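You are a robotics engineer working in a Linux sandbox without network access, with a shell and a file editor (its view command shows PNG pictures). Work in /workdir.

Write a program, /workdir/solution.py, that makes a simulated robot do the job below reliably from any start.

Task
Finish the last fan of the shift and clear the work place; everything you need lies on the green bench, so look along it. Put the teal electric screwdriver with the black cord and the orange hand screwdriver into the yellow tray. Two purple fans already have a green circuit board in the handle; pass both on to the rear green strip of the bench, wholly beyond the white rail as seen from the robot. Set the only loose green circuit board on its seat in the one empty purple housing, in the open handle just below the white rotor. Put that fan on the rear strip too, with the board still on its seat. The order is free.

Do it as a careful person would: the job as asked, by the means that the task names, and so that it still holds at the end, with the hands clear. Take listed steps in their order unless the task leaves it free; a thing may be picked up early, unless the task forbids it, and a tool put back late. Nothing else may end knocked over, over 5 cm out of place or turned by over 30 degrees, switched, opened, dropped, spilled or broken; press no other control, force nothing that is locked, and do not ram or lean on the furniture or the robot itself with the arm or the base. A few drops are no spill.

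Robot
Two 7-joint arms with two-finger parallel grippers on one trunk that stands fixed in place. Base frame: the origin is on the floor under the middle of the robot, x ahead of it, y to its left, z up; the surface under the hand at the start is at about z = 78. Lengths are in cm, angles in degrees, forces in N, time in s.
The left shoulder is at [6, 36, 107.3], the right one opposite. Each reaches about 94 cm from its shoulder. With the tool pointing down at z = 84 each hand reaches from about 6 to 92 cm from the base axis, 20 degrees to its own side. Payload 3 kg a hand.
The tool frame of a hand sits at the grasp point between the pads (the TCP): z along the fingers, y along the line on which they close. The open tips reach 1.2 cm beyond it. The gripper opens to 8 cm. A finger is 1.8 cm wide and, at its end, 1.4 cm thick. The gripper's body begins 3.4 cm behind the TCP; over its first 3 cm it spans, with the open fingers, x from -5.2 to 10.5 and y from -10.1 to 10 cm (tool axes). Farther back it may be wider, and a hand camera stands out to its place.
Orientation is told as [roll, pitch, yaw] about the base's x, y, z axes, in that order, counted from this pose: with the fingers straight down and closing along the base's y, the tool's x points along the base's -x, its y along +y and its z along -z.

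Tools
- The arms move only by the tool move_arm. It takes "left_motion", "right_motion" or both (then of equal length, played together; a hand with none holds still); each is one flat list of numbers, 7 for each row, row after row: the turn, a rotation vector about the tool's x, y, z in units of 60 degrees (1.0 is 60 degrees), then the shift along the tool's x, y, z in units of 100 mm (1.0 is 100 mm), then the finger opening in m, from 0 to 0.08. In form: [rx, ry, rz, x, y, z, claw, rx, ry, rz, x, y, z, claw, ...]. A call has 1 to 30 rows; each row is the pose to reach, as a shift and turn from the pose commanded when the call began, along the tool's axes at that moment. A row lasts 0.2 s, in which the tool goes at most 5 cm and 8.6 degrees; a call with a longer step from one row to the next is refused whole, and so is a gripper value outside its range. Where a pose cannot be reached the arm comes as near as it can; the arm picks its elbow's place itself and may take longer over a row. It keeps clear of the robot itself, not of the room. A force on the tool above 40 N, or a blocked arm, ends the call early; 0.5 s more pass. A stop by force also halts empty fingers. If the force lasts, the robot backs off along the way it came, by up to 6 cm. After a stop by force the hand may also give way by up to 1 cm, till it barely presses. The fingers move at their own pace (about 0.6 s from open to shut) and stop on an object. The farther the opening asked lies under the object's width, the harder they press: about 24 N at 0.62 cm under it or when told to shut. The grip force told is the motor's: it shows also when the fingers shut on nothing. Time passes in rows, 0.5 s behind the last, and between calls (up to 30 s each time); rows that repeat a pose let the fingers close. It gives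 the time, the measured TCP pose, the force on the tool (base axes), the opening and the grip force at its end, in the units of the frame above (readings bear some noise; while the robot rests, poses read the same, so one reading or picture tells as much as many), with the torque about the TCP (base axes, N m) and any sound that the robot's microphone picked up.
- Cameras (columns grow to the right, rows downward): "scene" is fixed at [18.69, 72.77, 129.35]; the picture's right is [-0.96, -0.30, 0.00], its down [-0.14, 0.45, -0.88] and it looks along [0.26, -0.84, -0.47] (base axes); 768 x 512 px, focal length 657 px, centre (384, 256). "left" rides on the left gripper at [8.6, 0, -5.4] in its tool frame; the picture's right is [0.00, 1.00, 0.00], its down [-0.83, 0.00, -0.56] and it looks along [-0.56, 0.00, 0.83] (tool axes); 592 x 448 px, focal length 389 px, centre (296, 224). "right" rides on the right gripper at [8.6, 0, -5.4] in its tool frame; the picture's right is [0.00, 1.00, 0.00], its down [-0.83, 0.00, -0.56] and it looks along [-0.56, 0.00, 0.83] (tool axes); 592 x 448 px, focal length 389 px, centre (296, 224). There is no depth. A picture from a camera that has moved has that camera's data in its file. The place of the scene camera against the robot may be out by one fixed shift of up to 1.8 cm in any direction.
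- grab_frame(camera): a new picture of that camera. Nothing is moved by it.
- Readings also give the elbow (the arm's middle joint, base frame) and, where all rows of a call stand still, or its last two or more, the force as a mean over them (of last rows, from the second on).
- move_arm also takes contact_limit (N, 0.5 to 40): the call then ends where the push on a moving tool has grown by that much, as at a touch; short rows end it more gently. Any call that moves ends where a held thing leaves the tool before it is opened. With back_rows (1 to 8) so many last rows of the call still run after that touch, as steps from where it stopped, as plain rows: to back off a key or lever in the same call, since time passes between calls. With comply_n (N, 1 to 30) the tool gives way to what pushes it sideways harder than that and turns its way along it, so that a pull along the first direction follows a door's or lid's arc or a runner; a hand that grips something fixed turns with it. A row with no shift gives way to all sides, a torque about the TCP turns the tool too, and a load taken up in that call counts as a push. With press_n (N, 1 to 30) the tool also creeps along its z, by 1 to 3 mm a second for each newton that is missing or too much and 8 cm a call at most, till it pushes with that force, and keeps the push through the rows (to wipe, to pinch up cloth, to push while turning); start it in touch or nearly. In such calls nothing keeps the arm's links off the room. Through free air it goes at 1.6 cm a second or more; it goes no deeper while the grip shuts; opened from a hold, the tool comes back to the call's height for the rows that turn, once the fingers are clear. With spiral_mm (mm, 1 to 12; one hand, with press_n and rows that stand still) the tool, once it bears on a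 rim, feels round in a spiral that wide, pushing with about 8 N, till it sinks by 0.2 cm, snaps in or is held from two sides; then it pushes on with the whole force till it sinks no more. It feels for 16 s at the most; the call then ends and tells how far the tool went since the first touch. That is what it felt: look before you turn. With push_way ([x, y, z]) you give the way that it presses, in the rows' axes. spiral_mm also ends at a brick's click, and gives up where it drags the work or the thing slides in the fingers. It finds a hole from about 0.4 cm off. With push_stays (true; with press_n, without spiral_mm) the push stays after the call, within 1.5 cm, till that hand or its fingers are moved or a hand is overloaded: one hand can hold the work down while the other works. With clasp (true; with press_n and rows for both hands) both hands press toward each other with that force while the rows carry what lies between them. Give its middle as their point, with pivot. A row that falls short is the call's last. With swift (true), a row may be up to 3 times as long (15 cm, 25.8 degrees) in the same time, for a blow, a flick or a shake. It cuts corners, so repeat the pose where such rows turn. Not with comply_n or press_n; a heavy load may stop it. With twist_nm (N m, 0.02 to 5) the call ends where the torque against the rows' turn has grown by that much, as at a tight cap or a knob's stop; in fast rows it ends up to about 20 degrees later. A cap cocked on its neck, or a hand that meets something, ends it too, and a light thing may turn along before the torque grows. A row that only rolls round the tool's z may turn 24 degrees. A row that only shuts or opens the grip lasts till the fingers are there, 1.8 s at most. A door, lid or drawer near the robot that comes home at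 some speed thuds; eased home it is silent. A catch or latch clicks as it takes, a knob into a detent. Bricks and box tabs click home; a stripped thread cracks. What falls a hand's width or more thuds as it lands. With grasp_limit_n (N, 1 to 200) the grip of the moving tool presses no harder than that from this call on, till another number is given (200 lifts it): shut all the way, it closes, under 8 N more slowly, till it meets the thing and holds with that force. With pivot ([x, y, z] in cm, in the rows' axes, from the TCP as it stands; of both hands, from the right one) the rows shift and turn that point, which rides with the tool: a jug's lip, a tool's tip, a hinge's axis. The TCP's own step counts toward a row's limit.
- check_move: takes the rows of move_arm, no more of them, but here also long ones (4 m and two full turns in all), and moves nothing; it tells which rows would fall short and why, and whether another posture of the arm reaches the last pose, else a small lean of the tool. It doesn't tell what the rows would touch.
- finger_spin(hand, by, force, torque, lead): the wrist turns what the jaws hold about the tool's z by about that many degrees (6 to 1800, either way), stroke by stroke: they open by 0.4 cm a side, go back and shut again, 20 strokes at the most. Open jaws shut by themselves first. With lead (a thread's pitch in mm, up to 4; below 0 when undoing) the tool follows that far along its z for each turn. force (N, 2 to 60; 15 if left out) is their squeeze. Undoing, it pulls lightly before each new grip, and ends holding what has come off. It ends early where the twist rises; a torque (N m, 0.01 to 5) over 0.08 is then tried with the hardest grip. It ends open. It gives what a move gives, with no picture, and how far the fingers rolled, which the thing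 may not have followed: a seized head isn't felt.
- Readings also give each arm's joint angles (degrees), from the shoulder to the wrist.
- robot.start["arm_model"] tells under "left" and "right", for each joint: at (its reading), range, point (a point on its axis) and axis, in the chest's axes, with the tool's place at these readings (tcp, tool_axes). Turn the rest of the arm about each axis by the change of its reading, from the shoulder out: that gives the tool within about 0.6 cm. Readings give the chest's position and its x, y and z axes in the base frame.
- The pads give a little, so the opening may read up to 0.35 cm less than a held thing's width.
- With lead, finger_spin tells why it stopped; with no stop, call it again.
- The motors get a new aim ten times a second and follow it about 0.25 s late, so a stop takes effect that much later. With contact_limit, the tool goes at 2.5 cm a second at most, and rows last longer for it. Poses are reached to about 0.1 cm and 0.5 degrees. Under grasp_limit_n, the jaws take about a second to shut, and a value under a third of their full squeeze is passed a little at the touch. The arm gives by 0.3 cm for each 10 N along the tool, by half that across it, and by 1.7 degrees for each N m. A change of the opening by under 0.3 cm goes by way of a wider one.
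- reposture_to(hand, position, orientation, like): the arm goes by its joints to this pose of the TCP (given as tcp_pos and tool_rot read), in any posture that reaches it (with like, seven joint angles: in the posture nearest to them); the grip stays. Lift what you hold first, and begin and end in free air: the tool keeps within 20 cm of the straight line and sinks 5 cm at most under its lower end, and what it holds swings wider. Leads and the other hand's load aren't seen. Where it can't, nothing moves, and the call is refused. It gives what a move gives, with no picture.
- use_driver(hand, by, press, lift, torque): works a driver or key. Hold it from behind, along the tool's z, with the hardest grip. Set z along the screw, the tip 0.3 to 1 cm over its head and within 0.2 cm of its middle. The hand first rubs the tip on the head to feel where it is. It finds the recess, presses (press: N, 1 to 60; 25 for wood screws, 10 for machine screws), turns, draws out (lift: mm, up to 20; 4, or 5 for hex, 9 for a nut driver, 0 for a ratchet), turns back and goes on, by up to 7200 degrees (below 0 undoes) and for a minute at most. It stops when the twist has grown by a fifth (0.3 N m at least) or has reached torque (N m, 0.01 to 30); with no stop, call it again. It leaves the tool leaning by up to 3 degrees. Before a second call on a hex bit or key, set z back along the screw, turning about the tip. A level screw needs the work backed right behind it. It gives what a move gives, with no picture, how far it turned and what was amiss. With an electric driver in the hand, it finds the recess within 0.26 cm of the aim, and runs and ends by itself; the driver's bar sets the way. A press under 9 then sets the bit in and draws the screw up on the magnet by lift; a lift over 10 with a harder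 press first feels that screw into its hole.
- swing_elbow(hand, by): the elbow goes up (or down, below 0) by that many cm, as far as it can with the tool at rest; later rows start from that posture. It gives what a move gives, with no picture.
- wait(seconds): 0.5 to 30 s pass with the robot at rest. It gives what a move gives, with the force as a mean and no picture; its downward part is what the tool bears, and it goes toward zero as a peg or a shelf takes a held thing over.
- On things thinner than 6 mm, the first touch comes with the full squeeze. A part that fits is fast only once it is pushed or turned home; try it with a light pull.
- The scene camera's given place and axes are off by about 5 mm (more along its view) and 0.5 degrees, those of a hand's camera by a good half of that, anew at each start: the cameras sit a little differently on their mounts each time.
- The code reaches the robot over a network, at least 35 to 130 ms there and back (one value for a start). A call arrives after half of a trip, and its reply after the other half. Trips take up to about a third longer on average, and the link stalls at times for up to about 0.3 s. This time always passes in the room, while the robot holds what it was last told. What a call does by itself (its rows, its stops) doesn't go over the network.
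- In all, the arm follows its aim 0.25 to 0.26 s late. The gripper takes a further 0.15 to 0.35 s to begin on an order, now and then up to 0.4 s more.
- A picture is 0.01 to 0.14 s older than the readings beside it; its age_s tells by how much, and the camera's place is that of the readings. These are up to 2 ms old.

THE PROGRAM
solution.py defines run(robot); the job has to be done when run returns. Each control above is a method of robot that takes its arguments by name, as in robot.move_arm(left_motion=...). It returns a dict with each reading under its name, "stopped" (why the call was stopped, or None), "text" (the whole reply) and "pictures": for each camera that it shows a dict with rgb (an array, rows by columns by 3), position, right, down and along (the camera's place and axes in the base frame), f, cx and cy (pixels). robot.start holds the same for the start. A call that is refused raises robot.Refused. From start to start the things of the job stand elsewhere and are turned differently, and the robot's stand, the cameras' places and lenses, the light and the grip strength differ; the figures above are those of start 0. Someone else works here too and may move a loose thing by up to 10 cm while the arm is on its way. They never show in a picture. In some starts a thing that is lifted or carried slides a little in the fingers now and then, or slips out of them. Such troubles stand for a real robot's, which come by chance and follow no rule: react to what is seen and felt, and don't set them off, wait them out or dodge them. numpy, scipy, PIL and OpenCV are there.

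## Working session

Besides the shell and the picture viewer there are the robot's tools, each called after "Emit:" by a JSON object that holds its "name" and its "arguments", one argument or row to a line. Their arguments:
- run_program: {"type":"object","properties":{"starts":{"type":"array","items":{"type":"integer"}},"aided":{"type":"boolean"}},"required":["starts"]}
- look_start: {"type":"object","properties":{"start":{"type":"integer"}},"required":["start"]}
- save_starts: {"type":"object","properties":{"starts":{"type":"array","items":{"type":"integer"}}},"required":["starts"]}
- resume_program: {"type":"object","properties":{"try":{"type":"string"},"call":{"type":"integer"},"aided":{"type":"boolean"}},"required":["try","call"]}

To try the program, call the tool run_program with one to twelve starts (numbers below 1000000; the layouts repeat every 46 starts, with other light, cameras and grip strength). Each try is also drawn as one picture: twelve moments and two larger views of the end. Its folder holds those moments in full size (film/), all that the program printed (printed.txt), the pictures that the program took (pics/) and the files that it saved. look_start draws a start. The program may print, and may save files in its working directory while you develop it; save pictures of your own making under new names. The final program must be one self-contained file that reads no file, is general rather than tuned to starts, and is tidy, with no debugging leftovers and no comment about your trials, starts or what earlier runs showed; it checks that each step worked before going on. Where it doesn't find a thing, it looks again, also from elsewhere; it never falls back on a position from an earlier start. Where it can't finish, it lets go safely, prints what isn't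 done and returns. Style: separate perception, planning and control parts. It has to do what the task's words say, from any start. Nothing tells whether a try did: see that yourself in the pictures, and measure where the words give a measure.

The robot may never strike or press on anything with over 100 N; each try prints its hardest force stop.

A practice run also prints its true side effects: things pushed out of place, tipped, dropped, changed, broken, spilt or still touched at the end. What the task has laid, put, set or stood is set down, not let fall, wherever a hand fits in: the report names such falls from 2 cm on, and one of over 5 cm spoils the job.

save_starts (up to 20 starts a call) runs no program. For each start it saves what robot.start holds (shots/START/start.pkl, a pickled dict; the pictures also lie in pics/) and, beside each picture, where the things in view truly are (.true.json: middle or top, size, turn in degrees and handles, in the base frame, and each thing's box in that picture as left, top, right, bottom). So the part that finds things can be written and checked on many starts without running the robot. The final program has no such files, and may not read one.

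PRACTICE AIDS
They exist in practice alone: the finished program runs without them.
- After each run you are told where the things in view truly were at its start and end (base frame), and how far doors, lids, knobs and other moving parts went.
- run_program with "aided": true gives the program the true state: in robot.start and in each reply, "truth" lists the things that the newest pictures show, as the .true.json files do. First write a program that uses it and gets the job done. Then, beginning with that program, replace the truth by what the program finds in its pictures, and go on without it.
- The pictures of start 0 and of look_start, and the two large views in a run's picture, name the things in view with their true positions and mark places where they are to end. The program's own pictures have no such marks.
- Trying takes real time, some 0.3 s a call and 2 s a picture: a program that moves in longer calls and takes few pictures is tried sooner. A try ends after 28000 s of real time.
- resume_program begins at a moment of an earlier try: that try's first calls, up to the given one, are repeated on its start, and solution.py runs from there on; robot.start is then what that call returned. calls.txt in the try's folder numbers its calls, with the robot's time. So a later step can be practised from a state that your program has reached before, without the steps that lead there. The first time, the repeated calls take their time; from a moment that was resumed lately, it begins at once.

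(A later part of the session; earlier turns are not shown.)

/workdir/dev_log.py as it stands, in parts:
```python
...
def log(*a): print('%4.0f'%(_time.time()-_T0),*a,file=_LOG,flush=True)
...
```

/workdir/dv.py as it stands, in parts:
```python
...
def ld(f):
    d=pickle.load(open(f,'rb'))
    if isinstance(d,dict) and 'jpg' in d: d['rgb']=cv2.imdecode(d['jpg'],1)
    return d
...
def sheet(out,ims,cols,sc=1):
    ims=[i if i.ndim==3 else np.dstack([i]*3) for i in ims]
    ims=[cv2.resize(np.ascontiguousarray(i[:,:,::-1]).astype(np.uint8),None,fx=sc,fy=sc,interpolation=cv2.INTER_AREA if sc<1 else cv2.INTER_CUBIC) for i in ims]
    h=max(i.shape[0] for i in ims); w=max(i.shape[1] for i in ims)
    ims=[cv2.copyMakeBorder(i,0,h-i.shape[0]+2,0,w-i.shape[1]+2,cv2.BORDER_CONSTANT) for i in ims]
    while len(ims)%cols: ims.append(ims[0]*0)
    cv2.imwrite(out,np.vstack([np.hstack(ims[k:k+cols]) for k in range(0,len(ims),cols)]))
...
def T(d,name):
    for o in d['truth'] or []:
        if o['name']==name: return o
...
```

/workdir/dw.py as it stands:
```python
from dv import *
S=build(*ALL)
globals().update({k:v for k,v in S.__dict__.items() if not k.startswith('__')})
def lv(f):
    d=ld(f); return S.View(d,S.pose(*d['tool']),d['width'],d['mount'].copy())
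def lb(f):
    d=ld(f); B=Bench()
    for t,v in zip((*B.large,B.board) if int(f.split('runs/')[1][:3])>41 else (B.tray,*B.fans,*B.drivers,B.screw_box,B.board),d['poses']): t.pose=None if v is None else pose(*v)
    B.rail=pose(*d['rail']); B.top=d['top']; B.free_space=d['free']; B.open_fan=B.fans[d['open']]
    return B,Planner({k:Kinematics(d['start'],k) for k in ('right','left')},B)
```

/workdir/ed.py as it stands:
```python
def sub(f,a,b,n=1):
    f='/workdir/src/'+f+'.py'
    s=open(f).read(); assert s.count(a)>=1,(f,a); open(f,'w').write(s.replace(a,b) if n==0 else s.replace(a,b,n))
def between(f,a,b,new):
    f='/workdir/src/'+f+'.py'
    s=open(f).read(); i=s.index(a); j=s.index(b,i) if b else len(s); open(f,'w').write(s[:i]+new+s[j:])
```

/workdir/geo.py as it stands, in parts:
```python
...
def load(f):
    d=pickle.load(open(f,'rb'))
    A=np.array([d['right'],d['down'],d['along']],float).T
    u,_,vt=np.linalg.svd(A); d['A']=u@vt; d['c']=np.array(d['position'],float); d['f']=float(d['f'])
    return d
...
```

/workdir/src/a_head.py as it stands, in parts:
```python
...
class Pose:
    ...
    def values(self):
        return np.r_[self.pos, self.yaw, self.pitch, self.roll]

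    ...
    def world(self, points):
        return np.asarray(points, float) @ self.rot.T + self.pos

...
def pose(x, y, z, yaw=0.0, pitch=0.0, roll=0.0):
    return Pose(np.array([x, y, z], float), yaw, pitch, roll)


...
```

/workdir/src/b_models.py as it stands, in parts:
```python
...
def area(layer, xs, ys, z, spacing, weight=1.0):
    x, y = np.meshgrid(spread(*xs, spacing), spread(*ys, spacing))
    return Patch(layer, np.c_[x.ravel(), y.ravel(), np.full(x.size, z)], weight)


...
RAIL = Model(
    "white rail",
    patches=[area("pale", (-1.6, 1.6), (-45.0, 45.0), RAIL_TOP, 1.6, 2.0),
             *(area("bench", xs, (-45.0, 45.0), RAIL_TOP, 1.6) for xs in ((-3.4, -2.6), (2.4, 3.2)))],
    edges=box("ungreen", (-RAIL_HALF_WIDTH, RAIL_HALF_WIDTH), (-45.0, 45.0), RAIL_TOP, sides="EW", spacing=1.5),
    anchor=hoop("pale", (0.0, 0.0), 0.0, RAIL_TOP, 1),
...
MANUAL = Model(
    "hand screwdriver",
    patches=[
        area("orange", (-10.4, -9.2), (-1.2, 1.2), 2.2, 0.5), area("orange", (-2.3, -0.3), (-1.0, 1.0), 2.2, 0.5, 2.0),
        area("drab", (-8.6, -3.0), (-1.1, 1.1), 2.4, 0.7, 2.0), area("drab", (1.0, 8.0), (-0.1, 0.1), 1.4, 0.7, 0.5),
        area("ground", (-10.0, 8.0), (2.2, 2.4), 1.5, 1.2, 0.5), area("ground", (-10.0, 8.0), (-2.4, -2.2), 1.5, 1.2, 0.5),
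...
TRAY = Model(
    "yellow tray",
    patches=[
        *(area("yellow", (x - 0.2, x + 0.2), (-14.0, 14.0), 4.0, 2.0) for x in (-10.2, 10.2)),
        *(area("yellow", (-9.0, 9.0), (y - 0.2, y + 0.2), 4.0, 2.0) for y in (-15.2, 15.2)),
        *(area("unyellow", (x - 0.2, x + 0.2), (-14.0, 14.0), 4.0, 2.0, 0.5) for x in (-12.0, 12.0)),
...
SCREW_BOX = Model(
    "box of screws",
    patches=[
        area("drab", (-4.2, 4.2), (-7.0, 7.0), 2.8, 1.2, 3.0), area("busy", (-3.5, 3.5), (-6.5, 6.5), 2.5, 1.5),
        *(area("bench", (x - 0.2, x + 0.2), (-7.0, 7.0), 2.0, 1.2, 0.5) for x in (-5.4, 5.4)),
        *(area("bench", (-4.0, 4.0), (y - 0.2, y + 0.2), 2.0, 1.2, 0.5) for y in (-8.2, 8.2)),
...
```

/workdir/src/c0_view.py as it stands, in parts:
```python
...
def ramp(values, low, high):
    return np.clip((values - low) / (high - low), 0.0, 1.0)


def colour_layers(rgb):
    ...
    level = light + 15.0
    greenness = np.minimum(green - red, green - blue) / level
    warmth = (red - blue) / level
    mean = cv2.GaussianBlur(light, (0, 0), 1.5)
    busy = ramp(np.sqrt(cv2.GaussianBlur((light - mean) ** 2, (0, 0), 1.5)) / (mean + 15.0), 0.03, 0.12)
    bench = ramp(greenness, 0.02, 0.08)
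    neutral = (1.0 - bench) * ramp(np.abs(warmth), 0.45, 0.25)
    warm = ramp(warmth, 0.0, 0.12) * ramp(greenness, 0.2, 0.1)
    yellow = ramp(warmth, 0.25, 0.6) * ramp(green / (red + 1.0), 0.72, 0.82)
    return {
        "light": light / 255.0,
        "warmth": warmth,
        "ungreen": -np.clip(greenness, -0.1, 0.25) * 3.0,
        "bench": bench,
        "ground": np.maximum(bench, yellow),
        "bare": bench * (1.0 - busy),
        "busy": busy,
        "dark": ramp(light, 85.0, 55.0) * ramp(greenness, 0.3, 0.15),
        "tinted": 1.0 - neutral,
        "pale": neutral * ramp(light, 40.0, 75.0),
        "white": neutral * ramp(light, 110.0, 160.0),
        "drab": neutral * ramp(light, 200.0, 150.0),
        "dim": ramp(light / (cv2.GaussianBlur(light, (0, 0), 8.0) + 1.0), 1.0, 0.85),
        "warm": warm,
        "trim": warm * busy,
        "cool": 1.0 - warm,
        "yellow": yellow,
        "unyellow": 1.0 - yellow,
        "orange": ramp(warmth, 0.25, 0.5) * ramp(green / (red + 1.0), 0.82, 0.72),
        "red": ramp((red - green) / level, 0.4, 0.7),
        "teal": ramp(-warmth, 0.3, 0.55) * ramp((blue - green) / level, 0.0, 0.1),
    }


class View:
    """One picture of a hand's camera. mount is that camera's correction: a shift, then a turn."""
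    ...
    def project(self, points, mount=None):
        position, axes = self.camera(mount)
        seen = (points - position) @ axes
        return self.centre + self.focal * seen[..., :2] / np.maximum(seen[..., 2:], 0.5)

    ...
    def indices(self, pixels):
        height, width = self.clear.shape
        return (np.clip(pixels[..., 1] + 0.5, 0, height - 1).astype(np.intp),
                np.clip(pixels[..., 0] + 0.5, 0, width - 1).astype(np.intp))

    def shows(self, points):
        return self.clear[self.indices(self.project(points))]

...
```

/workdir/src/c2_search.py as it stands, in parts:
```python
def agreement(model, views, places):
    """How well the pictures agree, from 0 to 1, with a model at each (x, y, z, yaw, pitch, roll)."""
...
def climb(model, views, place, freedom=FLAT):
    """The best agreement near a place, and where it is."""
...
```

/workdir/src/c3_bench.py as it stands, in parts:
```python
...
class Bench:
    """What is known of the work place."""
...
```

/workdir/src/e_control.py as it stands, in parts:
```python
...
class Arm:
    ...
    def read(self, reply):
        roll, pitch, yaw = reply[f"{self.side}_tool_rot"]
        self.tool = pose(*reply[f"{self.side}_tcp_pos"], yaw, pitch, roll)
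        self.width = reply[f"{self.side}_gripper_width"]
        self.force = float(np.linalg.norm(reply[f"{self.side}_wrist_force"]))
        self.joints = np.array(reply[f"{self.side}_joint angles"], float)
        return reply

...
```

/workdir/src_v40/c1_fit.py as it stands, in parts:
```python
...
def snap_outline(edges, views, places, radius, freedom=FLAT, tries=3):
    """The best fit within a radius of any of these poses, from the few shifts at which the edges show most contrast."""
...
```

```bash
cd /workdir && cat sh.py | head -40; cat > t71.py <<'E'
from dw import *
import sys
run=sys.argv[1]
vs=[lv(f'runs/{run}/v{n}.pkl') for n in range(1,7)]
B=Bench()
oc=B.candidates
def c(th,v):
    r=oc(th,v); print(th.model.name,[(round(float(agreement(th.model,v,p.values[None])[0]),2),p.values[[0,1,2,3]].round(1).tolist()) for p in r]); return r
B.candidates=c
B.read(vs)
x,y,yaw=map(float,sys.argv[2:5])
for d in (0,180):
    print(climb(MANUAL,vs,pose(x,y,78,yaw+d).values))
E
python t71.py 043_start67 47.4 33 -32; head -30 runs/043_start67/log.txt; python sh.py 3 0.8 - runs/043_start67/v{1,2,3,4,5,6}.pkl
```

```text
from dv import *
import sys
# sh.py cols scale crop(x0,x1,y0,y1|-) files...
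cols=int(sys.argv[1]); sc=float(sys.argv[2]); c=[0,592,0,448] if sys.argv[3]=='-' else list(map(int,sys.argv[3].split(',')))
ims=[]
for f in sys.argv[4:]:
    im=ld(f)['rgb'] if f.endswith('pkl') else cv2.imread(f)[:,:,::-1]
    im=np.ascontiguousarray(im[c[2]:c[3],c[0]:c[1]]); cv2.putText(im,f.split('_start')[-1][:-4],(3,14),0,.5,(255,255,0),1); ims.append(im)
sheet('v/a.png',ims,cols,sc)
yellow tray [(0.98, [55.0, -33.0, 78.0, 19.0])]
box of screws [(0.93, [48.6, -5.4, 78.0, 78.9])]
fan [(0.92, [43.4, 13.1, 78.0, 162.2]), (0.86, [68.3, 28.6, 78.0, -94.7]), (0.85, [67.8, 37.9, 78.0, -99.8])]
fan [(0.86, [68.3, 28.6, 78.0, -94.7]), (0.85, [67.8, 37.9, 78.0, -99.8])]
fan [(0.85, [67.8, 37.9, 78.0, -99.8])]
hand screwdriver []
electric screwdriver [(0.95, [34.4, -15.8, 78.0, 99.7]), (0.73, [102.0, -40.6, 78.0, -101.0]), (0.73, [102.3, 12.4, 78.0, -103.4])]
circuit board [(0.82, [57.1, 18.9, 78.4, 161.0])]
(0.6808145092161466, Pose(pos=array([46.875, 32.125, 78.   ]), yaw=np.float64(-39.5), pitch=np.float64(0.0), roll=np.float64(0.0)))
(0.2926962702153012, Pose(pos=array([46.259, 32.909, 78.   ]), yaw=np.float64(144.3), pitch=np.float64(0.0), roll=np.float64(0.0)))
   0 > pursue  survey of the bench, and with it the whole job 
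 135    confirm v15 fan fit0.94(43.45 13.36 78.00|160.6 0.0 0.0) moved 0.3
 136    emptiness v15 (43.45 13.36 78.00|160.6 0.0 0.0) => 0.60
 146    confirm v16 fan fit0.95(68.11 28.79 78.80|-93.0 0.0 0.0) moved 0.8
 146    emptiness v16 (68.11 28.79 78.80|-93.0 0.0 0.0) => -0.05
 151    confirm v17 fan fit0.96(68.13 38.02 78.80|-96.0 0.0 0.0) moved 0.9
 151    emptiness v17 (68.13 38.02 78.80|-96.0 0.0 0.0) => -0.25
 160    confirm v18 circuit board fit0.99(57.22 18.93 78.44|159.3 12.0 0.0) moved 0.1
 160 > pursue  first finished fan onto the rear strip 
 167    confirm v19 fan fit0.94(68.12 38.03 78.80|-96.0 0.0 0.0) moved 0.0
 167 > bring  fan(68.12 38.03 78.80|-96.0 0.0 0.0) left g(0.00 -4.60 3.00|-90.0 -0.0 0.0) -> (86.46 37.97 78.00|-90.1 -0.0 0.0)
 176    still v20 0.89 (0.04 0.03 0.00|0.1 -0.0 0.0)
 196    carry n 11 z 83.2..83.2 mid [73.0, 38.0, 83.0] w 4.21
 241    release at (81.77 37.91 80.97|179.7 0.2 0.1) w 4.21 F 1.7
 255    confirm v21 fan fit0.96(86.41 37.91 78.00|-90.9 0.0 0.0) moved 0.1
 255 > pursue  second finished fan onto the rear strip 
 260    confirm v22 fan fit0.95(68.07 28.80 78.80|-92.9 0.0 0.0) moved 0.0
 260 > bring  fan(68.07 28.80 78.80|-92.9 0.0 0.0) left g(0.00 -4.60 3.00|-90.0 -0.0 0.0) -> (86.43 25.97 78.00|-90.1 -0.0 0.0)
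 268    still v23 0.90 (0.01 0.08 0.00|-0.1 -0.0 0.0)
 285    carry n 11 z 83.2..83.2 mid [73.0, 28.0, 83.0] w 4.22
 330    STOP left (81.88 25.99 80.99|179.9 0.1 0.0) F 1 stopped in row 1 (left hand): the force on the tool changed by as much as was asked; the commanded pose now li
 330    release at (81.88 25.99 80.99|179.9 0.1 0.0) w 4.22 F 1.2
 341    confirm v24 fan fit0.95(86.48 26.01 78.00|-90.5 0.0 0.0) moved 0.1
 341 > pursue  board onto its seat 
 362    fit_leaning_fan [v25] (43.65 14.69 78.00|157.2 0.0 0.0) => fit0.96(43.51 13.41 77.98|160.6 0.1 0.1)
 362    confirm v25 fan fit0.96(43.51 13.41 77.98|160.6 0.1 0.1) moved 0.1
 362    board_on_fan v25 fan(43.51 13.41 77.98|160.6 0.1 0.1) => None
 383    confirm v26 circuit board fit0.99(57.20 18.92 78.44|159.2 12.0 0.0) moved 0.0
 383 > bring  fan(43.51 13.41 77.98|160.6 0.1 0.1) right g(0.00 -4.60 3.00|-90.0 -0.0 0.0) -> (43.51 10.41 78.00|160.6 -0.0 0.0)
 399    still v27 0.85 (-0.01 0.09 -0.00|-0.1 -0.0 0.0)
```

View /workdir/v/a.png

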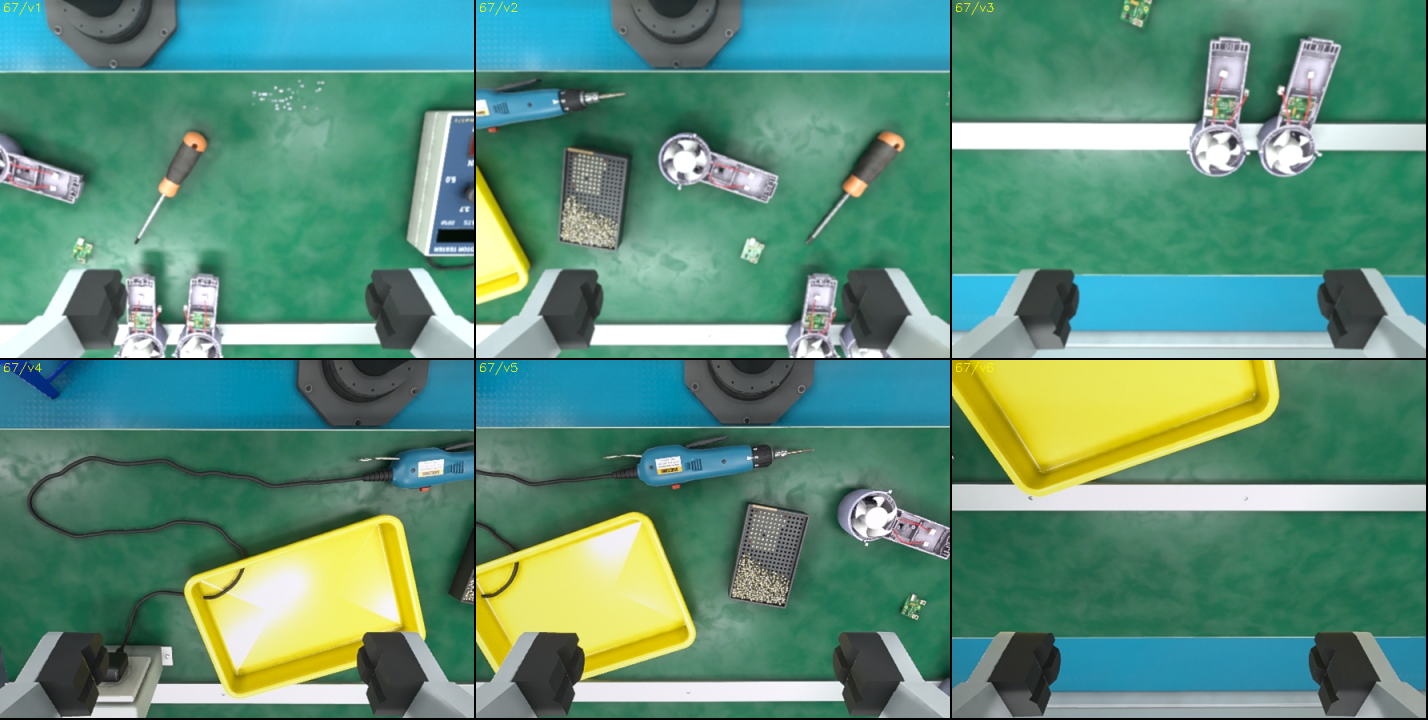

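```bash
cd /workdir && cat > t72.py <<'E'
from dw import *
vs=[lv(f'runs/043_start67/v{n}.pkl') for n in range(1,3)]
fit=snap_outline(MANUAL.edges,vs,[pose(47.4,33,78,-32+d) for d in (-25,-20,-15,-10,-5,0)],2.0); print(fit)
for v in vs:
    for p in MANUAL.patches:
        px=v.project(fit.pose.world(p.points)); r,c=v.indices(px)
        print(p.layer,round(float(v.layers[p.layer][r,c].mean()),2),v.rgb[r,c].mean(0).round(0))
print(agreement(MANUAL,vs,fit.pose.values[None]))
print(climb(MANUAL,vs,fit.pose.values))
ims=[]
for v in vs:
    c=v.project(fit.pose.pos).astype(int)
    sl=np.s_[max(c[1]-100,0):c[1]+100,max(c[0]-100,0):c[0]+100]
    ims+= [v.rgb[sl]]+[np.repeat((v.layers[l][sl]*255).astype(np.uint8)[...,None],3,2) for l in ('orange','drab','ground')]
ims=[cv2.resize(np.ascontiguousarray(i),(200,200)) for i in ims]
sheet('v/a.png',ims,4,1.7)
E
python t72.py; cat t65.py
```

```text
Fit(pose=Pose(pos=array([47.28073431, 32.95192314, 78.        ]), yaw=np.float64(-32.02668991857179), pitch=np.float64(0.0), roll=np.float64(0.0)), support=0.47549019607843135)
orange 1.0 [225. 153. 100.]
orange 0.07 [254. 219. 164.]
drab 0.98 [115. 113. 107.]
drab 0.0 [240. 251. 250.]
ground 1.0 [ 94. 148. 124.]
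ground 1.0 [ 94. 154. 127.]
orange 0.5 [218. 168. 121.]
orange 0.3 [254. 207. 155.]
drab 1.0 [109. 108. 103.]
drab 0.21 [168. 188. 183.]
ground 0.95 [ 69. 133. 101.]
ground 1.0 [ 56. 117.  91.]
[0.63684706]
(0.6792616258190276, Pose(pos=array([46.93073431, 32.16092314, 78.        ]), yaw=np.float64(-39.52668991857179), pitch=np.float64(0.0), roll=np.float64(0.0)))
from dw import *
import glob,re,sys
from multiprocessing import Pool
P=FAN.patches
un=[replace(p,layer='tinted') if p.layer=='bench' else p for p in P]
busy=[hoop('busy',HEAD,2.4,4.3,12,1.5),area('busy',(-1.8,1.8),(-2.4,1.0),3.3,0.9,1.0)]
M=replace(FAN,patches=un+busy,pass_mark=0.0)
def prep(v):
    v.layers['tinted']=1-(1-v.layers['bench'])*ramp(np.abs(v.layers['warmth']),0.45,0.25); return v
def one(d):
    vs=[prep(lv(f'{d}/v{n}.pkl')) for n in range(1,7)]
    out=[]
    for m,al,c in ((M,lambda s:(s[:,0]>15)&(s[:,0]<100)&(abs(s[:,1])<90)&(abs(s[:,1])>50),1),(replace(SCREW_BOX,pass_mark=0.),lambda s:(s[:,0]>15)&(s[:,0]<100)&(abs(s[:,1])<90),3)):
        ps=search(m,vs,al,c)
        out.append(' '.join('%.2f(%.0f,%.0f)'%(agreement(m,vs,p.values[None])[0],*p.pos[:2]) for p in ps))
    L=open(d+'/log.txt').read(); sc=[]
    for m in re.finditer(r'confirm v(\d+) fan fit([\d.]+)\((.*?)\|(.*?)\)',L):
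        if float(m[2])<.4: continue
        v=prep(lv(f'{d}/v{m[1]}.pkl')); p=pose(*map(float,(m[3]+' '+m[4]).split()))
        q=pose(*p.pos[:2],78,p.yaw).values
        sc.append((climb(FAN,[v],q)[0],climb(M,[v],q)[0]))
    out.append(str(np.min(sc,0).round(2)))
    return d[5:].replace('_start','/')+' | '+' | '.join(out)
if __name__=='__main__':
    ds=sorted(glob.glob('runs/03[6-9]_start*')+glob.glob('runs/040_start*'))
    for r in Pool(2).imap(one,ds): print(r)
```

View /workdir/v/a.png

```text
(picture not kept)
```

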